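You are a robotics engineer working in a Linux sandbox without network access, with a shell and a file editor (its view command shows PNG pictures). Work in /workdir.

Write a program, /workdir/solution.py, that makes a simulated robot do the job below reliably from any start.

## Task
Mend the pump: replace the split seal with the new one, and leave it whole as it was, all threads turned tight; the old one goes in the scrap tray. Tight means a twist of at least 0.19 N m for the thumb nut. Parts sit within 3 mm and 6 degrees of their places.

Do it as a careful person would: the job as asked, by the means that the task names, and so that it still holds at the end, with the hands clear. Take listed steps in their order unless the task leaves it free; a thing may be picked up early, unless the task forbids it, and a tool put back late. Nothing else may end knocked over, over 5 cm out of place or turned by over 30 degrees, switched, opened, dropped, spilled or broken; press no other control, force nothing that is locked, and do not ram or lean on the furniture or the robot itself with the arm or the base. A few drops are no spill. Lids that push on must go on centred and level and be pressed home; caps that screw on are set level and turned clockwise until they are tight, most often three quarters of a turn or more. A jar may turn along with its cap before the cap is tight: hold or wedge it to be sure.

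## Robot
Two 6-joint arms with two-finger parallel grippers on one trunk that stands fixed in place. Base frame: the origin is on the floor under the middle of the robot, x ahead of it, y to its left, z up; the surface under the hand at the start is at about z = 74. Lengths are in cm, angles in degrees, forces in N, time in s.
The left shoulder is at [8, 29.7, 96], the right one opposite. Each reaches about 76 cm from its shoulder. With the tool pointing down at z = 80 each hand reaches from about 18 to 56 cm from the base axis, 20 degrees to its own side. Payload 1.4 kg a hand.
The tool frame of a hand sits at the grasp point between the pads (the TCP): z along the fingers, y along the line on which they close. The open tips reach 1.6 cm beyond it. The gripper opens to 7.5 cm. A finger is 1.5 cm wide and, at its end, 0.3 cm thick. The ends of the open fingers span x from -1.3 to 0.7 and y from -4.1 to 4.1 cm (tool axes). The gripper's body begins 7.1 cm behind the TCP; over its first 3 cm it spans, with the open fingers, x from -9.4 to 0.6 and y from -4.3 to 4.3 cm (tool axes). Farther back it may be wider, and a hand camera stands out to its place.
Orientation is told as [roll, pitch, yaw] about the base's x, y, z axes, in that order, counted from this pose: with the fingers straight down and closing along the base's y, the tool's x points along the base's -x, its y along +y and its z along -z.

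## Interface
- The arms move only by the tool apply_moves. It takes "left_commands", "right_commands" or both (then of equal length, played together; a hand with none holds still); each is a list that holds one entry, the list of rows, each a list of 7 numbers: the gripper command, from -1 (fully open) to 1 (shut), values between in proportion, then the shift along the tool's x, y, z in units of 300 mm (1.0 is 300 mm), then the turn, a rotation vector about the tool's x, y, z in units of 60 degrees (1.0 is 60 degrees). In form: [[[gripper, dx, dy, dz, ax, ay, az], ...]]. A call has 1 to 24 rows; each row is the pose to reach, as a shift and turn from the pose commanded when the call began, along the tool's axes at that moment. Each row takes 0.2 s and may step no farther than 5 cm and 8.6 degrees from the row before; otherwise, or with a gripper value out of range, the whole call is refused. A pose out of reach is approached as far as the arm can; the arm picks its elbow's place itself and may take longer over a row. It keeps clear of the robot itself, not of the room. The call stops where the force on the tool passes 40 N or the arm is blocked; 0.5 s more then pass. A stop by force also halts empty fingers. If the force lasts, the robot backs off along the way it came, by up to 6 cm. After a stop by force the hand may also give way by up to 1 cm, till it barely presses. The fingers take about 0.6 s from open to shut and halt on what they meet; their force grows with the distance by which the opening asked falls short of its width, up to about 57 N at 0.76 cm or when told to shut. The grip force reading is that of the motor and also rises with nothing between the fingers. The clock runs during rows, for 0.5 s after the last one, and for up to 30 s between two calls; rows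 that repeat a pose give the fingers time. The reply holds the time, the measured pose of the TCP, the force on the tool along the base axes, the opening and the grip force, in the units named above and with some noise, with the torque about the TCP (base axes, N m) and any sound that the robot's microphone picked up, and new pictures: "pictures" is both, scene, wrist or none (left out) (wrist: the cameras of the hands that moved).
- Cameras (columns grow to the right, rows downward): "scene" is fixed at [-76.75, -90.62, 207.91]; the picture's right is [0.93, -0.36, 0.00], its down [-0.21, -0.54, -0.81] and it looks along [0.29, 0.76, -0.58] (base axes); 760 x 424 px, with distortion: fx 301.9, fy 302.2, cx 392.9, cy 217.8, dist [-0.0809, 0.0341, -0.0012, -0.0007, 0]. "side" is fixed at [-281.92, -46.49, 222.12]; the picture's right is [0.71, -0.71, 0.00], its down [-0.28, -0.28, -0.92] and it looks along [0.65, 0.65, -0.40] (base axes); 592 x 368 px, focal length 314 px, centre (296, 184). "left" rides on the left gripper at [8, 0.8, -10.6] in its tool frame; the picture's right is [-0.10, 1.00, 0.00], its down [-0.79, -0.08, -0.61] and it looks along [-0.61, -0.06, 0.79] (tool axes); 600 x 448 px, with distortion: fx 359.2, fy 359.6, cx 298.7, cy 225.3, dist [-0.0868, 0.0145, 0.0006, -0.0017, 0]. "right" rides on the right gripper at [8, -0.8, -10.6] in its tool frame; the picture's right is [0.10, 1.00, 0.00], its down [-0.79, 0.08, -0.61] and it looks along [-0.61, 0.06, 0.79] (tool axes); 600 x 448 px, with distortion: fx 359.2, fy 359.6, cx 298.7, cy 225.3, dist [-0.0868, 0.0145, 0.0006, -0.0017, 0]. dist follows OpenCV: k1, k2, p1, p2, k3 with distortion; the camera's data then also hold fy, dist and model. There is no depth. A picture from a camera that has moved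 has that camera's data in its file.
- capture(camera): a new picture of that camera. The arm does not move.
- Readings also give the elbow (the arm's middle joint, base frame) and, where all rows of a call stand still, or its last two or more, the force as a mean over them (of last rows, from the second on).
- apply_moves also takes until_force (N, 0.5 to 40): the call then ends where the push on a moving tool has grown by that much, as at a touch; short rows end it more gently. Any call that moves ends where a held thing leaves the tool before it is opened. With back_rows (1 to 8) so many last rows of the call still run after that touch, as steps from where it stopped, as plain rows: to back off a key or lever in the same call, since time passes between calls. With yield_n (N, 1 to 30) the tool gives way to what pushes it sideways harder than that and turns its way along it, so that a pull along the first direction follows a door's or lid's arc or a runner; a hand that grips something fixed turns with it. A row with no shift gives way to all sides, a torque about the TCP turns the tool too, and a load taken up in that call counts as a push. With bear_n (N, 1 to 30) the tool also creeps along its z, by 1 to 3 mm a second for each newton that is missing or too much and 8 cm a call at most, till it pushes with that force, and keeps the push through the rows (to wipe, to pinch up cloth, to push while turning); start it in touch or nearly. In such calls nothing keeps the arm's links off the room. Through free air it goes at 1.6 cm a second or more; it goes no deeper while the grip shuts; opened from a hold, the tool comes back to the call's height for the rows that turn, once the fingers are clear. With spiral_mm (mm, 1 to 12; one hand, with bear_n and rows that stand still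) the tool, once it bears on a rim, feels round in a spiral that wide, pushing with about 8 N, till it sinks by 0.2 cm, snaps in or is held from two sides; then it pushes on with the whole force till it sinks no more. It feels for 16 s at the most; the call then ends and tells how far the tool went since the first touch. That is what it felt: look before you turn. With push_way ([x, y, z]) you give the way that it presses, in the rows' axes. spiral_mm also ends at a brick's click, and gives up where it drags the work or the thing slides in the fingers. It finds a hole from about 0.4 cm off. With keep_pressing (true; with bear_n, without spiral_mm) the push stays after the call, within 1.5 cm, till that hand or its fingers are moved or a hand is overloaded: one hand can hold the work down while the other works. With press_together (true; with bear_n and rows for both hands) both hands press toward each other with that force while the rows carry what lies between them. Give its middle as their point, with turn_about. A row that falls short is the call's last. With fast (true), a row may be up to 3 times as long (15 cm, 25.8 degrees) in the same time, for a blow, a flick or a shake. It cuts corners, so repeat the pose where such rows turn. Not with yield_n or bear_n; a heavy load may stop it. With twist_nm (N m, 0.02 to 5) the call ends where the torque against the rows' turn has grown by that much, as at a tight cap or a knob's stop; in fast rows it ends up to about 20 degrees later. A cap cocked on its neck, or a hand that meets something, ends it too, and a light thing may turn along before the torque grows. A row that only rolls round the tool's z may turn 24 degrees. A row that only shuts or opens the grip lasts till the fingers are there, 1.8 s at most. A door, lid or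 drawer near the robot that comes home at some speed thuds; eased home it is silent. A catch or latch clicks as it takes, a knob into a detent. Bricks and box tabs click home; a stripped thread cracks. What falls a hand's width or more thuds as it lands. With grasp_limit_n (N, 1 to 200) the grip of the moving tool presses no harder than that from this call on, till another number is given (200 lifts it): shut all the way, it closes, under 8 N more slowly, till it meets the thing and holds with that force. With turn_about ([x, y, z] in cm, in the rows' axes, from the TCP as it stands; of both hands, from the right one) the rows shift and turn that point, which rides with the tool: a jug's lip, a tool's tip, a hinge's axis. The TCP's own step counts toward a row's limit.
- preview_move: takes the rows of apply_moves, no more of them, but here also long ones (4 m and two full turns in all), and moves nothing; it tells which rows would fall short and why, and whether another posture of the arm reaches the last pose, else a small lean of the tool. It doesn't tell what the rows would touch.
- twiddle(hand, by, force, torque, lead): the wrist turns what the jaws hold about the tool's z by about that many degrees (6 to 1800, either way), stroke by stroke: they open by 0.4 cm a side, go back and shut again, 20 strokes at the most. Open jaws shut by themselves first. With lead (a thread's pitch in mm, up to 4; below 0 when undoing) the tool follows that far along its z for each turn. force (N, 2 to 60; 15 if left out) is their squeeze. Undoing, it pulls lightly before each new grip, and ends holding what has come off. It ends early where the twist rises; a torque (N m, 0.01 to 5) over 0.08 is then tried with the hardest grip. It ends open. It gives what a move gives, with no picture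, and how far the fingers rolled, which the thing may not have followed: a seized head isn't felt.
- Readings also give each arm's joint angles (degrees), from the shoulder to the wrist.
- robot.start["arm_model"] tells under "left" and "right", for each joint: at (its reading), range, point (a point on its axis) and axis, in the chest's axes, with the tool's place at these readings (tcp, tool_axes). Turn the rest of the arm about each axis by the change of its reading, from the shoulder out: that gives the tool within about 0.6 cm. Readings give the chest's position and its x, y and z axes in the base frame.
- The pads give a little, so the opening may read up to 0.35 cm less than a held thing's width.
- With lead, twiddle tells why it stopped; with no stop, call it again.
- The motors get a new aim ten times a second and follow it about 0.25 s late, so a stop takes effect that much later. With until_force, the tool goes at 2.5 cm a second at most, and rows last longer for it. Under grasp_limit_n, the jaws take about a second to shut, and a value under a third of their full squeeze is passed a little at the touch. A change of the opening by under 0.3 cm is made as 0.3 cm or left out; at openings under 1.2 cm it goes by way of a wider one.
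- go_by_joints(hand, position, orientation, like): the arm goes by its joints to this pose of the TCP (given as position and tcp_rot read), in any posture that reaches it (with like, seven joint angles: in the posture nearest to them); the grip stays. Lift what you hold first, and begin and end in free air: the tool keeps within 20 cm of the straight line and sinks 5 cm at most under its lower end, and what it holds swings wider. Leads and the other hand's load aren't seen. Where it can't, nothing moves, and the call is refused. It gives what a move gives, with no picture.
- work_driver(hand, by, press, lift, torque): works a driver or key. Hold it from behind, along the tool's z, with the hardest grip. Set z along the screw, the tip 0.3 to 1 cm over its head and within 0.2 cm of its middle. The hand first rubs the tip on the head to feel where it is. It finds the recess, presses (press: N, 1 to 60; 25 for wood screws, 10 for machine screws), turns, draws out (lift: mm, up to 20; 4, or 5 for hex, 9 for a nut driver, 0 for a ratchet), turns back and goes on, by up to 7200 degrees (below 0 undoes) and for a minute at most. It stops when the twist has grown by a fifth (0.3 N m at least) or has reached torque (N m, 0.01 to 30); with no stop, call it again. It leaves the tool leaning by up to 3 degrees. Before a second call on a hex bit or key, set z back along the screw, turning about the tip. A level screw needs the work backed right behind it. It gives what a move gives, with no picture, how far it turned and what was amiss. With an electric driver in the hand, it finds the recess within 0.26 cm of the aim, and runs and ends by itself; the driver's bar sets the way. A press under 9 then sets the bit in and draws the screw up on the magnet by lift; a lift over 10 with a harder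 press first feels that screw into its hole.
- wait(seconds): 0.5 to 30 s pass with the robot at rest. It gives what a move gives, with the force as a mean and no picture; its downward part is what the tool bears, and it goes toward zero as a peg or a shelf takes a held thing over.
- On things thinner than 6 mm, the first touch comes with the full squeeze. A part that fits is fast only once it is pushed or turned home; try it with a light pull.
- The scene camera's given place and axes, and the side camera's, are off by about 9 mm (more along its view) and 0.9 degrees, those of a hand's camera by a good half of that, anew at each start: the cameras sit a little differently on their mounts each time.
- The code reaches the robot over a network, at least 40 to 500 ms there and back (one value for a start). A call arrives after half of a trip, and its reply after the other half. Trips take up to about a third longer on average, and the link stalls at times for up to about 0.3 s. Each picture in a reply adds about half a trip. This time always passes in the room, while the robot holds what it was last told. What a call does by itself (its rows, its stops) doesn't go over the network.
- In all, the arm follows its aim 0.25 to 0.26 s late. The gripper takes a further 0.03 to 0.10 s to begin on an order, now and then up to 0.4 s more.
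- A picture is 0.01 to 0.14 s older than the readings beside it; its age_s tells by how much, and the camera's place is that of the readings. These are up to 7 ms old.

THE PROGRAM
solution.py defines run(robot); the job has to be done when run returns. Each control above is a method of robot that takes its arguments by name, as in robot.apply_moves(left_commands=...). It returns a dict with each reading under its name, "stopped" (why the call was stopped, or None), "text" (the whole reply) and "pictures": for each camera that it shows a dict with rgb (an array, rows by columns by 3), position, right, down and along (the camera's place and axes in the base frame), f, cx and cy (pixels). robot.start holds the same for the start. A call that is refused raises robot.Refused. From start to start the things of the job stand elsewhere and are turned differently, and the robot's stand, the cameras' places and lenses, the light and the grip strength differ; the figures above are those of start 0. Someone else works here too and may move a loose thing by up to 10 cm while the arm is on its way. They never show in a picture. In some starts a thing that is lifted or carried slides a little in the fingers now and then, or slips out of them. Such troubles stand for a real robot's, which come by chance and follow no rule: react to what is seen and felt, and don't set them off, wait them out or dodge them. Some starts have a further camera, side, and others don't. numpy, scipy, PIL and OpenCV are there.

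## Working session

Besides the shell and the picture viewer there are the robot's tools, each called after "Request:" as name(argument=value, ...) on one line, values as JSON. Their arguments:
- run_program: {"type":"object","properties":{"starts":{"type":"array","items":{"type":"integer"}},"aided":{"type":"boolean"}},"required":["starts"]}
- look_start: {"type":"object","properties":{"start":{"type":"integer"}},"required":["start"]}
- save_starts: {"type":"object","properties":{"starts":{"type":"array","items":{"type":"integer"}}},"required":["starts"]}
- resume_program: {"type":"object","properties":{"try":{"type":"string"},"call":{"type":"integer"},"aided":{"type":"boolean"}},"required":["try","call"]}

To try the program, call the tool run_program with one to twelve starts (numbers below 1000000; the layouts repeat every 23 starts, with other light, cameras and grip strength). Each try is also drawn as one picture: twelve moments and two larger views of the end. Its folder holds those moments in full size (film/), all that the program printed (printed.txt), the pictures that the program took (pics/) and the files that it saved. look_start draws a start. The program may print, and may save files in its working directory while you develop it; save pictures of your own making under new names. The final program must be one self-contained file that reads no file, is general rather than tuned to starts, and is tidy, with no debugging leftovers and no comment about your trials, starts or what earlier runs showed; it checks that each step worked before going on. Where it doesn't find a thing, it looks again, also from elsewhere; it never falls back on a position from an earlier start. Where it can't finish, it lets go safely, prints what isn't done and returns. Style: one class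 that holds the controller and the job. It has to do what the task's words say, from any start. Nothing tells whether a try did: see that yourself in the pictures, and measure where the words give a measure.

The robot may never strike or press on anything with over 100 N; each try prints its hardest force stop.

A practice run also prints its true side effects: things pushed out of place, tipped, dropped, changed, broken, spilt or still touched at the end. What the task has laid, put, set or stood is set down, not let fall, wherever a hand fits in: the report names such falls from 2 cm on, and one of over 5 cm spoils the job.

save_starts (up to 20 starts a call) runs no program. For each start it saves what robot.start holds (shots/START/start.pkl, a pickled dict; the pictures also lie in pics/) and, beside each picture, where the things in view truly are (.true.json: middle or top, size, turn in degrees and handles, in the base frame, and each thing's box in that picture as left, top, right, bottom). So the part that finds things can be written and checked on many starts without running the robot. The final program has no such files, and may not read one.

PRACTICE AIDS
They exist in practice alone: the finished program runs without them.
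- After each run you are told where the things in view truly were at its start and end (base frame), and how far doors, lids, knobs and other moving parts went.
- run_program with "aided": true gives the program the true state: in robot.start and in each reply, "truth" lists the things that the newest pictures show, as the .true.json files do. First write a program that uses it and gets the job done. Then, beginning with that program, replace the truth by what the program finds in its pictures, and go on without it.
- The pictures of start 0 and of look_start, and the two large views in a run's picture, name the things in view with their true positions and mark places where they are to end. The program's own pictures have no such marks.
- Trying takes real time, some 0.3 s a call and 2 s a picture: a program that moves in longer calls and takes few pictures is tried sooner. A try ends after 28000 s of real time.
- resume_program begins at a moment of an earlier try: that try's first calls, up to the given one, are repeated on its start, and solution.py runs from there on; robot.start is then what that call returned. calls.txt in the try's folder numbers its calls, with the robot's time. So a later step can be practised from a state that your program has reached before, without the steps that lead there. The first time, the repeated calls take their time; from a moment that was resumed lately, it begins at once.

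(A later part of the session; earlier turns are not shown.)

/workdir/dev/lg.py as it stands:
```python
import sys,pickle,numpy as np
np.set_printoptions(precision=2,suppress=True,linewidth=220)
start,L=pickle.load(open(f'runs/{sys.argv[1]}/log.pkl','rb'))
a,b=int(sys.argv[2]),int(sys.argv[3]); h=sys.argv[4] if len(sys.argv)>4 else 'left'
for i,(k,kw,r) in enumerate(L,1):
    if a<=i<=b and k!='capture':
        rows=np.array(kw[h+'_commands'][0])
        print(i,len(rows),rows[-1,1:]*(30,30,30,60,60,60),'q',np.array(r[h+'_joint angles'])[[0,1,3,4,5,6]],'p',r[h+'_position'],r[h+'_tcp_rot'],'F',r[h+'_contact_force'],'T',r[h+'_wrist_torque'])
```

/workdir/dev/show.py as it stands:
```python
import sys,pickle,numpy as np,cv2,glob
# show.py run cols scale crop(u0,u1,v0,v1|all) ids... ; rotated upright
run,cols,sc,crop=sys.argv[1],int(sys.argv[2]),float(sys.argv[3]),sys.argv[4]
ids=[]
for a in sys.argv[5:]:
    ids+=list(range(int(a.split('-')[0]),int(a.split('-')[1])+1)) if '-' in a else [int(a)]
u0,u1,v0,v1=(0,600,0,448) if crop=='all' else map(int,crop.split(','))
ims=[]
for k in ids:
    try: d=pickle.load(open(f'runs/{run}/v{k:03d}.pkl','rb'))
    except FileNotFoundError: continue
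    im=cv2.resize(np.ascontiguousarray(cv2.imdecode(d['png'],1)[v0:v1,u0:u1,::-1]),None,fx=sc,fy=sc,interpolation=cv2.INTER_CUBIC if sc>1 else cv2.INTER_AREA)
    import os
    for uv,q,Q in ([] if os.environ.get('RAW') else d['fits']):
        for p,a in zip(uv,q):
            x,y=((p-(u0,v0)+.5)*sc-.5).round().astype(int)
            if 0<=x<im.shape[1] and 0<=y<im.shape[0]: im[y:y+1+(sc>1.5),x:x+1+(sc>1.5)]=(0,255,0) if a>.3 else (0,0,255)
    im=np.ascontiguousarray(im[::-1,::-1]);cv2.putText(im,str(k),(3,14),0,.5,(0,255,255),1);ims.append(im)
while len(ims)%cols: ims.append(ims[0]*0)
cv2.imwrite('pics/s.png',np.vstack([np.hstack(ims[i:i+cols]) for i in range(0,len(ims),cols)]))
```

Request:
run_program(starts=[0,2,4,9], aided=true)

```text
start 0: the program ran to its end; ended at 380 s after 242 calls; force stops 0; side effects: pmp seal is still touched; picture: runs/034_start0/film.png
truly, at the start (base frame, cm): new seal middle [52.9, 2.8, 75.3], turned 132.0 degrees; pump cylinder middle [49.0, 16.0, 82.2], turned -90.0 degrees; pump piston middle [49.0, 16.0, 85.0], turned -90.0 degrees; stroke spacer middle [49.0, 16.0, 82.2], turned -90.0 degrees; guide bush middle [49.0, 16.0, 86.0], turned -90.0 degrees; pump yoke middle [49.0, 16.0, 86.9], turned -90.0 degrees; thumb nut middle [49.0, 20.5, 88.2], turned -90.0 degrees; split seal middle [49.0, 16.0, 78.5], turned -90.0 degrees; scrap tray top [58.0, -10.5, 75.2], turned -90.0 degrees; orange cloth middle [44.4, -32.3, 76.5], its own corners [[53.0, -29.8, 74.5], [51.2, -36.8, 74.5], [47.8, -36.5, 75.0], [38.3, -24.0, 74.5]], 26% lying open; cloth tray middle [46.0, -32.5, 75.2], turned -90.0 degrees; scrap tray middle [58.0, -10.5, 76.2], turned -90.0 degrees; valve block middle [49.0,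 16.0, 81.8], turned -90.0 degrees; service board middle [49.0, 16.0, 74.4], turned -90.0 degrees
truly, at the end (base frame, cm): new seal middle [49.0, 16.1, 78.5], turned 72.0 degrees; pump cylinder middle [40.5, 29.0, 78.0], turned -90.0 degrees; pump piston middle [40.6, 28.9, 81.0], turned -90.0 degrees; guide bush middle [40.6, 29.0, 81.8], turned -89.0 degrees; pump yoke middle [50.1, 33.2, 75.3], turned -90.0 degrees; split seal middle [38.8, 8.2, 75.3], turned -34.0 degrees; scrap tray top [58.0, -10.5, 75.2], turned -90.0 degrees; valve block middle [49.0, 16.0, 81.8], turned -90.0 degrees; service board middle [49.0, 16.0, 74.4], turned -90.0 degrees; pump leaflet middle [76.4, 16.3, 87.3], turned -90.0 degrees; scrap tray middle [58.0, -10.5, 76.2], turned -90.0 degrees; orange cloth middle [44.4, -32.3, 76.5], its own corners [[53.0, -29.8, 74.5], [51.2, -36.8, 74.5], [47.8, -36.5, 75.0], [38.3, -24.0, 74.5]], 26% lying open; cloth tray middle [46.0, -32.5, 75.2], turned -90.0 degrees; pink mailer front wall middle [45.0, 23.7, 50.1], turned to 0.0 degrees (shut 90.0, open 0.0)
truly, parts that move: pink mailer front wall turns from 90 (shut) to 0 (open) degrees: 0 at the start, 0 to 0 on the way, 0 at the end
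Traceback (most recent call last):
  File "solution.py", line 1677, in run
    d.mend()
    ~~~~~~^^
  File "solution.py", line 1564, in mend
    self.attempt(*steps[0][1:])
    ~~~~~~~~~~~~^^^^^^^^^^^^^^^
  File "solution.py", line 1626, in attempt
    r = super().attempt(*a); self.done += 1
  File "solution.py", line 1542, in attempt
    self.back_off()
    ~~~~~~~~~~~~~^^
  File "solution.py", line 1634, in back_off
    if self.fails > 2 or self.total > 7: raise RuntimeError('dev limit')
                                         ^^^^^^^^^^^^^^^^^^^^^^^^^^^^^^^
RuntimeError: dev limit

Setback: the pump is not where it was. | Setback: the pump is not where it was. | Setback: the pump is not where it was.

start 2: the program ran to its end; ended at 441 s after 286 calls; force stops 0; side effects: pmp seal is still touched; picture: runs/034_start2/film.png
truly, at the start (base frame, cm): new seal middle [54.8, -2.0, 75.3], turned -26.0 degrees; pump cylinder middle [49.0, 11.0, 82.2], turned -90.0 degrees; pump piston middle [49.0, 11.0, 85.0], turned -90.0 degrees; stroke spacer middle [49.0, 11.0, 82.2], turned -90.0 degrees; guide bush middle [49.0, 11.0, 86.0], turned -90.0 degrees; pump yoke middle [49.0, 11.0, 86.9], turned -90.0 degrees; thumb nut middle [49.0, 15.5, 88.2], turned -90.0 degrees; thumb nut middle [49.0, 6.5, 88.2], turned -90.0 degrees; split seal middle [49.0, 11.0, 78.5], turned -90.0 degrees; scrap tray top [58.0, -15.5, 75.2], turned -90.0 degrees; valve block middle [49.0, 11.0, 81.8], turned -90.0 degrees; service board middle [49.0, 11.0, 74.4], turned -90.0 degrees; orange cloth middle [44.4, -37.4, 76.5], its own corners [[53.0, -34.8, 74.5], [51.2, -41.8, 74.5], [47.8, -41.5, 75.0], [38.3, -29.0, 74.5]], 26% lying open; scrap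 tray middle [58.0, -15.5, 76.2], turned -90.0 degrees; cloth tray middle [46.0, -37.5, 75.2], turned -90.0 degrees
truly, at the end (base frame, cm): new seal middle [49.0, 10.9, 78.5], turned -53.0 degrees; pump cylinder middle [40.4, 24.1, 78.0], turned -90.0 degrees; guide bush middle [40.5, 24.1, 81.8], turned -90.0 degrees; pump yoke middle [50.0, 28.3, 75.3], turned -90.0 degrees; split seal middle [38.9, 3.1, 75.3], turned -56.0 degrees; scrap tray top [58.0, -15.5, 75.2], turned -90.0 degrees; valve block middle [49.0, 11.0, 81.8], turned -90.0 degrees; service board middle [49.0, 11.0, 74.4], turned -90.0 degrees; pump leaflet middle [75.0, 10.0, 87.3], turned -90.0 degrees; orange cloth middle [44.4, -37.4, 76.5], its own corners [[53.0, -34.8, 74.5], [51.2, -41.8, 74.5], [47.8, -41.5, 75.0], [38.3, -29.0, 74.5]], 26% lying open; scrap tray middle [58.0, -15.5, 76.2], turned -90.0 degrees; cloth tray middle [46.0, -37.5, 75.2], turned -90.0 degrees; pink mailer right outer wall middle [53.5, 6.4, 50.1], turned to -0.0 degrees (shut 90.0, open 0.0)
truly, parts that move: pink mailer right outer wall turns from 90 (shut) to 0 (open) degrees: -0 at the start, -0 to -0 on the way, -0 at the end
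Traceback (most recent call last):
  File "solution.py", line 1677, in run
    d.mend()
    ~~~~~~^^
  File "solution.py", line 1564, in mend
    self.attempt(*steps[0][1:])
    ~~~~~~~~~~~~^^^^^^^^^^^^^^^
  File "solution.py", line 1626, in attempt
    r = super().attempt(*a); self.done += 1
  File "solution.py", line 1542, in attempt
    self.back_off()
    ~~~~~~~~~~~~~^^
  File "solution.py", line 1634, in back_off
    if self.fails > 2 or self.total > 7: raise RuntimeError('dev limit')
                                         ^^^^^^^^^^^^^^^^^^^^^^^^^^^^^^^
RuntimeError: dev limit

Setback: the pump is not where it was. | Setback: the new seal is not seen on the pump. | Setback: the pump is not where it was.

start 4: the program ran to its end; ended at 367 s after 198 calls; force stops 0; side effects: pmp worn is still touched; picture: runs/034_start4/film.png
truly, at the start (base frame, cm): new seal middle [55.3, 11.9, 75.3], turned -96.0 degrees; pump cylinder middle [44.0, 16.0, 82.2], turned -90.0 degrees; pump piston middle [44.0, 16.0, 85.0], turned -90.0 degrees; stroke spacer middle [44.0, 16.0, 82.2], turned -90.0 degrees; guide bush middle [44.0, 16.0, 86.0], turned -90.0 degrees; pump yoke middle [44.0, 16.0, 86.9], turned -90.0 degrees; thumb nut middle [44.0, 20.5, 88.2], turned -90.0 degrees; thumb nut middle [44.0, 11.5, 88.2], turned -90.0 degrees; split seal middle [44.0, 16.0, 78.5], turned -90.0 degrees; scrap tray top [53.0, -10.5, 75.2], turned -90.0 degrees; orange cloth middle [39.4, -32.3, 76.5], its own corners [[48.0, -29.8, 74.5], [46.2, -36.8, 74.5], [42.8, -36.5, 75.0], [33.3, -24.0, 74.5]], 26% lying open; cloth tray middle [41.0, -32.5, 75.2], turned -90.0 degrees; scrap tray middle [53.0, -10.5, 76.2], turned -90.0 degrees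; valve block middle [44.0, 16.0, 81.8], turned -90.0 degrees; service board middle [44.0, 16.0, 74.4], turned -90.0 degrees; mailer leaflet middle [55.8, -31.1, 53.3], turned 0.0 degrees
truly, at the end (base frame, cm): new seal middle [55.3, 11.9, 75.3], turned -96.0 degrees; pump cylinder middle [35.8, 28.9, 78.0], turned -90.0 degrees; pump piston middle [35.8, 28.9, 80.7], turned -90.0 degrees; guide bush middle [35.8, 29.0, 81.8], turned -90.0 degrees; pump yoke middle [45.0, 33.1, 75.3], turned -90.0 degrees; thumb nut middle [35.3, 43.1, 75.6], turned -68.0 degrees; thumb nut middle [35.1, 37.0, 75.6], turned -172.0 degrees; split seal middle [44.2, 16.0, 80.1], turned -89.0 degrees; scrap tray top [53.0, -10.5, 75.2], turned -90.0 degrees; valve block middle [44.2, 16.0, 81.9], turned -90.0 degrees; service board middle [44.0, 16.0, 74.4], turned -90.0 degrees; pump leaflet middle [70.3, 22.1, 87.3], turned -89.0 degrees; orange cloth middle [39.4, -32.3, 76.5], its own corners [[48.0, -29.8, 74.5], [46.2, -36.8, 74.5], [42.8, -36.5, 75.0], [33.3, -24.0, 74.5]], 26% lying open; scrap tray middle [53.0, -10.5, 76.2], turned -90.0 degrees; cloth tray middle [41.0, -32.5, 75.2], turned -90.0 degrees
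Traceback (most recent call last):
  File "solution.py", line 1677, in run
    d.mend()
    ~~~~~~^^
  File "solution.py", line 1564, in mend
    self.attempt(*steps[0][1:])
    ~~~~~~~~~~~~^^^^^^^^^^^^^^^
  File "solution.py", line 1626, in attempt
    r = super().attempt(*a); self.done += 1
  File "solution.py", line 1542, in attempt
    self.back_off()
    ~~~~~~~~~~~~~^^
  File "solution.py", line 1634, in back_off
    if self.fails > 2 or self.total > 7: raise RuntimeError('dev limit')
                                         ^^^^^^^^^^^^^^^^^^^^^^^^^^^^^^^
RuntimeError: dev limit

Setback: the pump is not where it was. | Setback: the old seal was not gripped. | Setback: the pump is not where it was.

start 9: the program ran to its end; ended at 338 s after 81 calls; force stops 1, the hardest at 44 N; side effects: pmp block was pushed out of place; picture: runs/034_start9/film.png
truly, at the start (base frame, cm): new seal middle [49.7, -13.9, 75.3], turned 113.0 degrees; pump cylinder middle [44.0, 1.0, 82.2], turned -90.0 degrees; pump piston middle [44.0, 1.0, 85.0], turned -90.0 degrees; stroke spacer middle [44.0, 1.0, 82.2], turned -90.0 degrees; guide bush middle [44.0, 1.0, 86.0], turned -90.0 degrees; pump yoke middle [44.0, 1.0, 86.9], turned -90.0 degrees; thumb nut middle [44.0, 5.5, 88.2], turned -90.0 degrees; thumb nut middle [44.0, -3.5, 88.2], turned -90.0 degrees; split seal middle [44.0, 1.0, 78.5], turned -90.0 degrees; scrap tray top [53.0, -25.5, 75.2], turned -90.0 degrees; valve block middle [44.0, 1.0, 81.8], turned -90.0 degrees; service board middle [44.0, 1.0, 74.4], turned -90.0 degrees; scrap tray middle [53.0, -25.5, 76.2], turned -90.0 degrees; orange cloth middle [39.4, -47.4, 76.5], its own corners [[48.0, -44.8, 74.5], [46.2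, -51.8, 74.5], [42.8, -51.5, 75.0], [33.3, -39.0, 74.5]], 26% lying open; cloth tray middle [41.0, -47.5, 75.2], turned -90.0 degrees
truly, at the end (base frame, cm): new seal middle [49.7, -13.9, 75.3], turned 113.0 degrees; pump cylinder middle [33.6, 10.8, 82.2], turned 21.0 degrees; pump piston middle [33.5, 10.8, 85.0], turned 21.0 degrees; stroke spacer middle [33.6, 10.8, 82.2], turned 44.0 degrees; guide bush middle [33.6, 10.8, 86.0], turned 21.0 degrees; pump yoke middle [33.6, 10.8, 86.9], turned 25.0 degrees; thumb nut middle [29.5, 8.9, 88.8], turned 92.0 degrees; thumb nut middle [37.7, 12.7, 88.2], turned 25.0 degrees; split seal middle [33.6, 10.8, 78.5], turned 25.0 degrees; scrap tray top [52.9, -25.5, 75.2], turned -90.0 degrees; orange cloth middle [39.4, -47.4, 76.5], its own corners [[48.0, -44.8, 74.5], [46.2, -51.8, 74.5], [42.8, -51.5, 75.0], [33.3, -39.0, 74.5]], 26% lying open; cloth tray middle [41.0, -47.5, 75.2], turned -90.0 degrees; valve block middle [33.6, 10.8, 81.8], turned 25.0 degrees; scrap tray middle [52.9, -25.5, 76.2], turned -90.0 degrees; service board middle [44.0, 1.0, 74.4], turned -90.0 degrees; pump leaflet middle [70.0, 0.0, 87.3], turned -90.0 degrees
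Traceback (most recent call last):
  File "solution.py", line 1677, in run
    d.mend()
    ~~~~~~^^
  File "solution.py", line 1564, in mend
    self.attempt(*steps[0][1:])
    ~~~~~~~~~~~~^^^^^^^^^^^^^^^
  File "solution.py", line 1626, in attempt
    r = super().attempt(*a); self.done += 1
  File "solution.py", line 1542, in attempt
    self.back_off()
    ~~~~~~~~~~~~~^^
  File "solution.py", line 1634, in back_off
    if self.fails > 2 or self.total > 7: raise RuntimeError('dev limit')
                                         ^^^^^^^^^^^^^^^^^^^^^^^^^^^^^^^
RuntimeError: dev limit

Setback: stopped in row 15 (left hand): the force on the tool passed i | Setback: the left nut slipped out of the fingers. | Setback: the pump was not found.
```

```bash
cd /workdir; cut -c1-220 runs/034_start9/log.txt | tail -60; cat runs/034_start9/calls.txt | sed -n 30,60p | cut -c1-200
```

```text
     truth new 5.7,-14.9,0.5; cylin 0,0,7.4; pisto 0,0,10.2; yoke 0,0,12.1 y-90; nut 0,4.5,14.1; nut 0,-4.5,13.4; split 0,0,3.7; block 0,0,7 y-90
>> left nut: hand -> board call 42 t 108.2 left
   [call 43 stopped: stopped in row 15 (left hand): the force on the tool passed its limit at 44 N (the readings are from after the stop); the commanded pose is now the measured one]
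Setback: stopped in row 15 (left hand): the force on the tool passed its limit at 44 N (the readings are from after the stop); the commanded pose is now the measured one.
     truth new 14,-36.6,0.5; cylin 0,0,7.4; pisto 0,0,10.2; yoke 0,0,12.1 y-68; nut -1.7,4.1,14.1; nut 1.7,-4.2,13.4; split 0,0,3.7; block 0,0,7 y-67
  v21 reg False q 0.05 n 574 step [-0.32 -0.08 -0.07  0.29  0.09  0.32]
   [call 46 stopped: stopped in row 7 (left hand): the held thing left the tool; the commanded pose is now the measured one]
Setback: the left nut slipped out of the fingers.
     truth new 16.1,-24.7,0.5; cylin 0,0,7.4; pisto -0.1,0,10.2; yoke 0,0,12.1 y25; nut -4.1,-1.9,14; nut 4.1,1.9,13.4; split 0,0,3.7; block 0,0,7 y25
  v22 reg False q 0.05 n 892 step [-0.08  0.33 -0.07  0.22  0.13 -0.21]
  v23 reg False q 0.06 n 1007 step [-0.06  0.25 -0.06  0.18  0.12 -0.12]
    pump -4.46 -45.57 0.21 -0.04 0.79 1.81 0.19 857 Fz 1.7 w 7.49 v23 X0.06/1007
  v24 reg False q 0.05 n 830 step [ 0.58  0.4  -0.11  0.42 -0.2  -1.95]
    pump -9.92 12.16 0.11 -1.53 -0.78 7.91 0.19 453 Fz -1.6 w 7.49 v24 X0.05/830
  v25 reg False q 0.05 n 1023 step [-0.25 -0.16 -0.1  -0.11  0.31  1.41]
    pump 113.5 -90.81 1.72 0.63 1.02 10.7 0.29 488 Fz -1.1 w 7.49 v25 X0.05/1023
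  v26 reg False q 0.05 n 962 step [ 0.29 -0.27  0.09 -0.14 -0.45  0.56]
    pump -19.49 -23.7 0.38 -0.27 1.54 0.02 0.2 895 Fz 1.0 w 7.49 v26 X0.05/962
  v27 reg False q 0.10 n 1014 step [ 0.63  0.95 -0.02  0.28  0.04 -1.97]
    pump -15.39 11.16 -0.27 -0.01 -1.14 23.99 0.23 582 Fz 1.2 w 7.49 v27 X0.10/1014
  v28 reg False q 0.07 n 488 step [ 0.73  0.46 -0.03  0.1  -0.09  3.24]
    pump 7.64 -25.84 -0.35 1.15 -0.3 1.79 0.32 502 Fz -4.1 w 7.49 v28 X0.07/488
  v29 reg False q 0.06 n 957 step [ 0.06  0.11  0.04  0.08 -0.01 -0.09]
    pump 19.28 -9.6 0.28 -0.44 -0.66 0.01 0.22 559 Fz 2.0 w 7.49 v29 X0.06/957
    pump 8.1 -26.68 -0.29 0.71 -1.36 1.99 0.25 652 Fz -3.1 w 7.49 v30 X0.01/31
  v31 reg False q 0.19 n 955 step [ 1.63  1.69 -0.05  0.94 -0.05 -1.59]
    pump -10.73 10.14 -0.14 0.41 -0.18 -24.44 0.26 1006 Fz 1.9 w 7.49 v31 X0.19/955
  v32 reg False q 0.02 n 464 step [-0.22  0.14 -0.02  0.01  0.04 -0.69]
    pump -3.9 -39.87 0.98 0.23 1.11 -0.81 0.23 413 Fz -3.2 w 7.49 v32 X0.02/464
  v33 reg False q 0.10 n 490 step [-1.31  0.02 -0.11  0.32  0.36  1.69]
    pump 18.52 11.24 0.32 -0.05 -0.12 -0.64 0.23 681 Fz 1.4 w 7.49 v33 X0.10/490
  v34 reg False q 0.04 n 469 step [ 0.06 -0.01  0.    0.07 -0.09  0.15]
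    pump 7.11 -24.55 0.76 1.16 -0.52 -0.09 0.18 567 Fz -0.7 w 7.49 v34 X0.04/469
  v35 reg False q 0.09 n 713 step [-0.05 -0.2   0.14 -0.4   0.06 -0.82]
    pump -19.34 -8.4 0.21 -0.36 1.09 0.51 0.23 491 Fz 1.1 w 7.49 v35 X0.09/713
  v36 reg False q 0.04 n 615 step [-1.01  0.12 -0.    0.02  0.29  0.88]
    pump -6.79 16 -0.62 -1.14 0.78 0.1 0.29 525 Fz -2.5 w 7.49 v36 X0.04/615
  v37 reg False q 0.14 n 877 step [ 0.88  0.6   0.12  0.58 -0.42  0.55]
    pump -13.08 4.5 0.85 0.94 -0.55 -0.05 0.34 335 Fz 1.1 w 7.49 v37 X0.14/877
  v38 reg False q 0.07 n 634 step [ 0.26  0.22 -0.13  1.05 -0.83  2.03]
    pump 18.2 12.16 0.02 -0.94 -0.8 -10.25 0.22 1009 Fz -2.4 w 7.49 v38 X0.07/634
Setback: the pump was not found.
Traceback (most recent call last):
  File "solution.py", line 1677, in run
    d.mend()
    ~~~~~~^^
  File "solution.py", line 1564, in mend
    self.attempt(*steps[0][1:])
    ~~~~~~~~~~~~^^^^^^^^^^^^^^^
  File "solution.py", line 1626, in attempt
    r = super().attempt(*a); self.done += 1
  File "solution.py", line 1542, in attempt
    self.back_off()
    ~~~~~~~~~~~~~^^
  File "solution.py", line 1634, in back_off
    if self.fails > 2 or self.total > 7: raise RuntimeError('dev limit')
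                                         ^^^^^^^^^^^^^^^^^^^^^^^^^^^^^^^
RuntimeError: dev limit

     truth new 16.1,-24.7,0.5; cylin 0,0,7.4; pisto -0.1,0,10.2; yoke 0,0,12.1 y25; nut -4.1,-1.9,14; nut 4.1,1.9,13.4; split 0,0,3.7; block 0,0,7 y25
30 73.6 s apply_moves
31 73.7 s capture
32 80.3 s apply_moves
33 80.4 s capture
34 87.3 s apply_moves
35 87.4 s capture
36 93.8 s apply_moves
37 94.0 s capture
38 100.3 s apply_moves
39 100.4 s capture
40 106.7 s apply_moves
41 108.2 s apply_moves
42 108.3 s capture
43 112.3 s apply_moves
44 113.6 s apply_moves
45 113.7 s capture
46 116.1 s apply_moves
47 117.4 s apply_moves
48 118.4 s apply_moves
49 118.5 s capture
50 120.1 s apply_moves
51 120.2 s capture
52 124.2 s apply_moves
53 124.3 s capture
54 130.5 s apply_moves
55 130.6 s capture
56 136.2 s apply_moves
57 136.4 s capture
58 154.4 s apply_moves
59 154.5 s capture
60 172.6 s apply_moves
```

```bash
cd /workdir; cut -c1-200 runs/034_start9/log.txt | head -42; python3 dev/lg.py runs/034_start9 36 44 2>&1 | cut -c1-220 | tail -40
```

```text
    pump 3.55 -11.9 1.09 -0.76 -1.28 -0.23 0.61 741 Fz 1.4 w 7.49 v1 
  v1 reg True q 0.61 n 738 step [ 0.49 -0.3  -0.55  0.82  1.47  0.02]
     truth new 5.7,-14.9,0.5; cylin 0,0,7.4; pisto 0,0,10.2; yoke 0,0,12.1 y-90; nut 0,4.5,13.4; nut 0,-4.5,13.4; split 0,0,3.7; block 0,0,7 y-90
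>> new seal: None -> board call 3 t 3.9 left
    spot new seal 5.82 -15.03 0.09 0.28 0.05 0 0.75 73 Fz 1.4 w 7.49 v2 r0.59/777
  v3 reg True q 0.62 n 712 step [0.46 0.43 0.17 1.03 0.02 0.34]
    locate new seal 5.77 -15.07 -0.1 0.16 0.03 0 0.78 126 Fz -0.9 w 7.49 v3 r0.62/712
     truth new 5.7,-14.9,0.5; cylin 0,0,7.4; pisto 0,0,10.2; yoke 0,0,12.1 y-90; nut 0,4.5,13.4; nut 0,-4.5,13.4; split 0,0,3.7; block 0,0,7 y-90
>> scrap tray: None -> board call 7 t 12.9 left
    spot scrap tray 9.29 -26.71 -0.08 -0.06 -0.07 0.5 0.58 159 Fz 1.2 w 7.49 v4 r0.61/780
    locate scrap tray 9.41 -26.9 -0.58 0.12 0.07 0.36 0.65 275 Fz -3.1 w 7.49 v5 r0.60/303
     truth new 5.7,-14.9,0.5; cylin 0,0,7.4; pisto 0,0,10.2; yoke 0,0,12.1 y-90; nut 0,4.5,13.4; nut 0,-4.5,13.4; split 0,0,3.7; block 0,0,7 y-90
>> left nut: pump -> board call 11 t 19.4 left
    left nut 0.01 4.47 12.56 0.13 0.17 0 0.58 Fz -0.9 w 3.82 v9 r0.56/558
    left nut -0.03 4.5 12.64 -0.35 0.34 0 0.68 Fz -0.9 w 2.41 v10 r0.58/343
    left nut -0.03 4.48 12.7 -0.77 0.14 0 0.66 Fz 3.2 w 2.48 v11 r0.61/329
    left nut -0.03 4.49 12.77 -0.76 -0.18 0 0.69 Fz 4.5 w 2.59 v12 r0.59/327
    left nut -0.07 4.49 12.91 -0.38 -0.19 0 0.67 Fz -3.6 w 2.59 v13 r0.56/329
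    left nut -0.05 4.49 12.96 -0.48 -0.34 0 0.67 Fz -2.7 w 2.45 v14 r0.56/325
    left nut -0.05 4.48 12.99 -0.4 -0.38 0 0.65 Fz -1.1 w 2.45 v15 r0.58/326
  v16 reg False q 0.31 n 327 step [-0.08 -0.   -0.02  0.02  0.08  0.03]
    left nut -0.06 4.49 13.09 -0.49 -0.47 0 0.64 Fz -1.3 w 2.52 v16 r0.58/332
    left nut -0.07 4.5 13.13 -0.48 -0.06 0 0.69 Fz -4.6 w 2.59 v17 r0.58/332
    left nut -0.05 4.49 13.19 -0.59 0.01 0 0.62 Fz -2.4 w 2.59 v18 r0.57/338
    left nut -0.06 4.52 13.31 -0.71 -0.34 0 0.62 Fz -6.3 w 2.48 v19 r0.50/338
    held -0.17 4.36 13.5 1.35 2.16 70.52 0.59 Fz -11.5 w 2.45 v20 r0.56/335
     truth new 5.7,-14.9,0.5; cylin 0,0,7.4; pisto 0,0,10.2; yoke 0,0,12.1 y-90; nut 0,4.5,14.1; nut 0,-4.5,13.4; split 0,0,3.7; block 0,0,7 y-90
>> left nut: hand -> board call 42 t 108.2 left
   [call 43 stopped: stopped in row 15 (left hand): the force on the tool passed its limit at 44 N (the readings are from after the stop); the commanded pose is now the measured one]
Setback: stopped in row 15 (left hand): the force on the tool passed its limit at 44 N (the readings are from after the stop); the commanded pose is now the measured one.
     truth new 14,-36.6,0.5; cylin 0,0,7.4; pisto 0,0,10.2; yoke 0,0,12.1 y-68; nut -1.7,4.1,14.1; nut 1.7,-4.2,13.4; split 0,0,3.7; block 0,0,7 y-67
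  v21 reg False q 0.05 n 574 step [-0.32 -0.08 -0.07  0.29  0.09  0.32]
   [call 46 stopped: stopped in row 7 (left hand): the held thing left the tool; the commanded pose is now the measured one]
Setback: the left nut slipped out of the fingers.
     truth new 16.1,-24.7,0.5; cylin 0,0,7.4; pisto -0.1,0,10.2; yoke 0,0,12.1 y25; nut -4.1,-1.9,14; nut 4.1,1.9,13.4; split 0,0,3.7; block 0,0,7 y25
  v22 reg False q 0.05 n 892 step [-0.08  0.33 -0.07  0.22  0.13 -0.21]
  v23 reg False q 0.06 n 1007 step [-0.06  0.25 -0.06  0.18  0.12 -0.12]
    pump -4.46 -45.57 0.21 -0.04 0.79 1.81 0.19 857 Fz 1.7 w 7.49 v23 X0.06/1007
  v24 reg False q 0.05 n 830 step [ 0.58  0.4  -0.11  0.42 -0.2  -1.95]
    pump -9.92 12.16 0.11 -1.53 -0.78 7.91 0.19 453 Fz -1.6 w 7.49 v24 X0.05/830
  v25 reg False q 0.05 n 1023 step [-0.25 -0.16 -0.1  -0.11  0.31  1.41]
    pump 113.5 -90.81 1.72 0.63 1.02 10.7 0.29 488 Fz -1.1 w 7.49 v25 X0.05/1023
Traceback (most recent call last):
  File "/workdir/dev/lg.py", line 3, in <module>
    start,L=pickle.load(open(f'runs/{sys.argv[1]}/log.pkl','rb'))
                        ~~~~^^^^^^^^^^^^^^^^^^^^^^^^^^^^^^^^^^^^
FileNotFoundError: [Errno 2] No such file or directory: 'runs/runs/034_start9/log.pkl'
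```

```bash
cd /workdir; cat dev/lg.py; python3 dev/lg.py 034_start9 34 43 2>&1 | cut -c1-220 | tail -40; python3 dev/show.py 034_start9 2 1 all 19 20
```

```text
import sys,pickle,numpy as np
np.set_printoptions(precision=2,suppress=True,linewidth=220)
start,L=pickle.load(open(f'runs/{sys.argv[1]}/log.pkl','rb'))
a,b=int(sys.argv[2]),int(sys.argv[3]); h=sys.argv[4] if len(sys.argv)>4 else 'left'
for i,(k,kw,r) in enumerate(L,1):
    if a<=i<=b and k!='capture':
        rows=np.array(kw[h+'_commands'][0])
        print(i,len(rows),rows[-1,1:]*(30,30,30,60,60,60),'q',np.array(r[h+'_joint angles'])[[0,1,3,4,5,6]],'p',r[h+'_position'],r[h+'_tcp_rot'],'F',r[h+'_contact_force'],'T',r[h+'_wrist_torque'])
34 23 [-0.08 -0.13 -0.08 -0.06 -0.01 -0.17] q [ 35.9  44.2  59.4  80.  108.4 106.4] p [43.45, 4.44, 90.48] [-1.8, -18.7, 70.2] F [-9.8, 6.7, -4.6] T [-0.1, -0.22, -0.07]
36 23 [ 0.04  0.12 -0.06  0.02 -0.03  0.23] q [ 36.1  43.7  60.   79.3 108.6 105.9] p [43.42, 4.25, 90.56] [-2.2, -18.7, 69.6] F [-4.8, 2.5, -2.4] T [-0.09, -0.12, -0.08]
38 23 [-0.04 -0.03 -0.05  0.    0.   -0.04] q [ 36.1  43.8  60.   79.4 108.6 106.2] p [43.4, 4.37, 90.48] [-2.1, -18.7, 69.9] F [-7.9, 7.0, -6.3] T [-0.04, -0.1, -0.07]
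40 23 [-0.05  0.01 -0.12 -0.01 -0.   -0.  ] q [ 35.9  43.5  59.8  79.5 108.8 106. ] p [43.56, 4.45, 90.79] [-2.5, -18.9, 70.0] F [1.0, 0.4, -2.5] T [0.01, 0.07, -0.05]
41 4 [-0.91  0.18 -1.78 -1.07 -0.66  0.65] q [ 35.9  46.6  54.2  84.6 108.9 106.3] p [43.49, 4.55, 90.91] [0.1, -19.6, 69.4] F [-5.6, 4.8, -11.5] T [-0.19, -0.33, -0.01]
43 16 [-13.5   16.75  18.07  24.82  -1.85  66.19] q [  4.8  -5.9 129.2  33.3  88.4   3.7] p [34.38, 26.9, 89.99] [-3.1, -23.2, -0.8] F [1.1, -1.3, -3.5] T [0.05, 0.03, -0.03]
```

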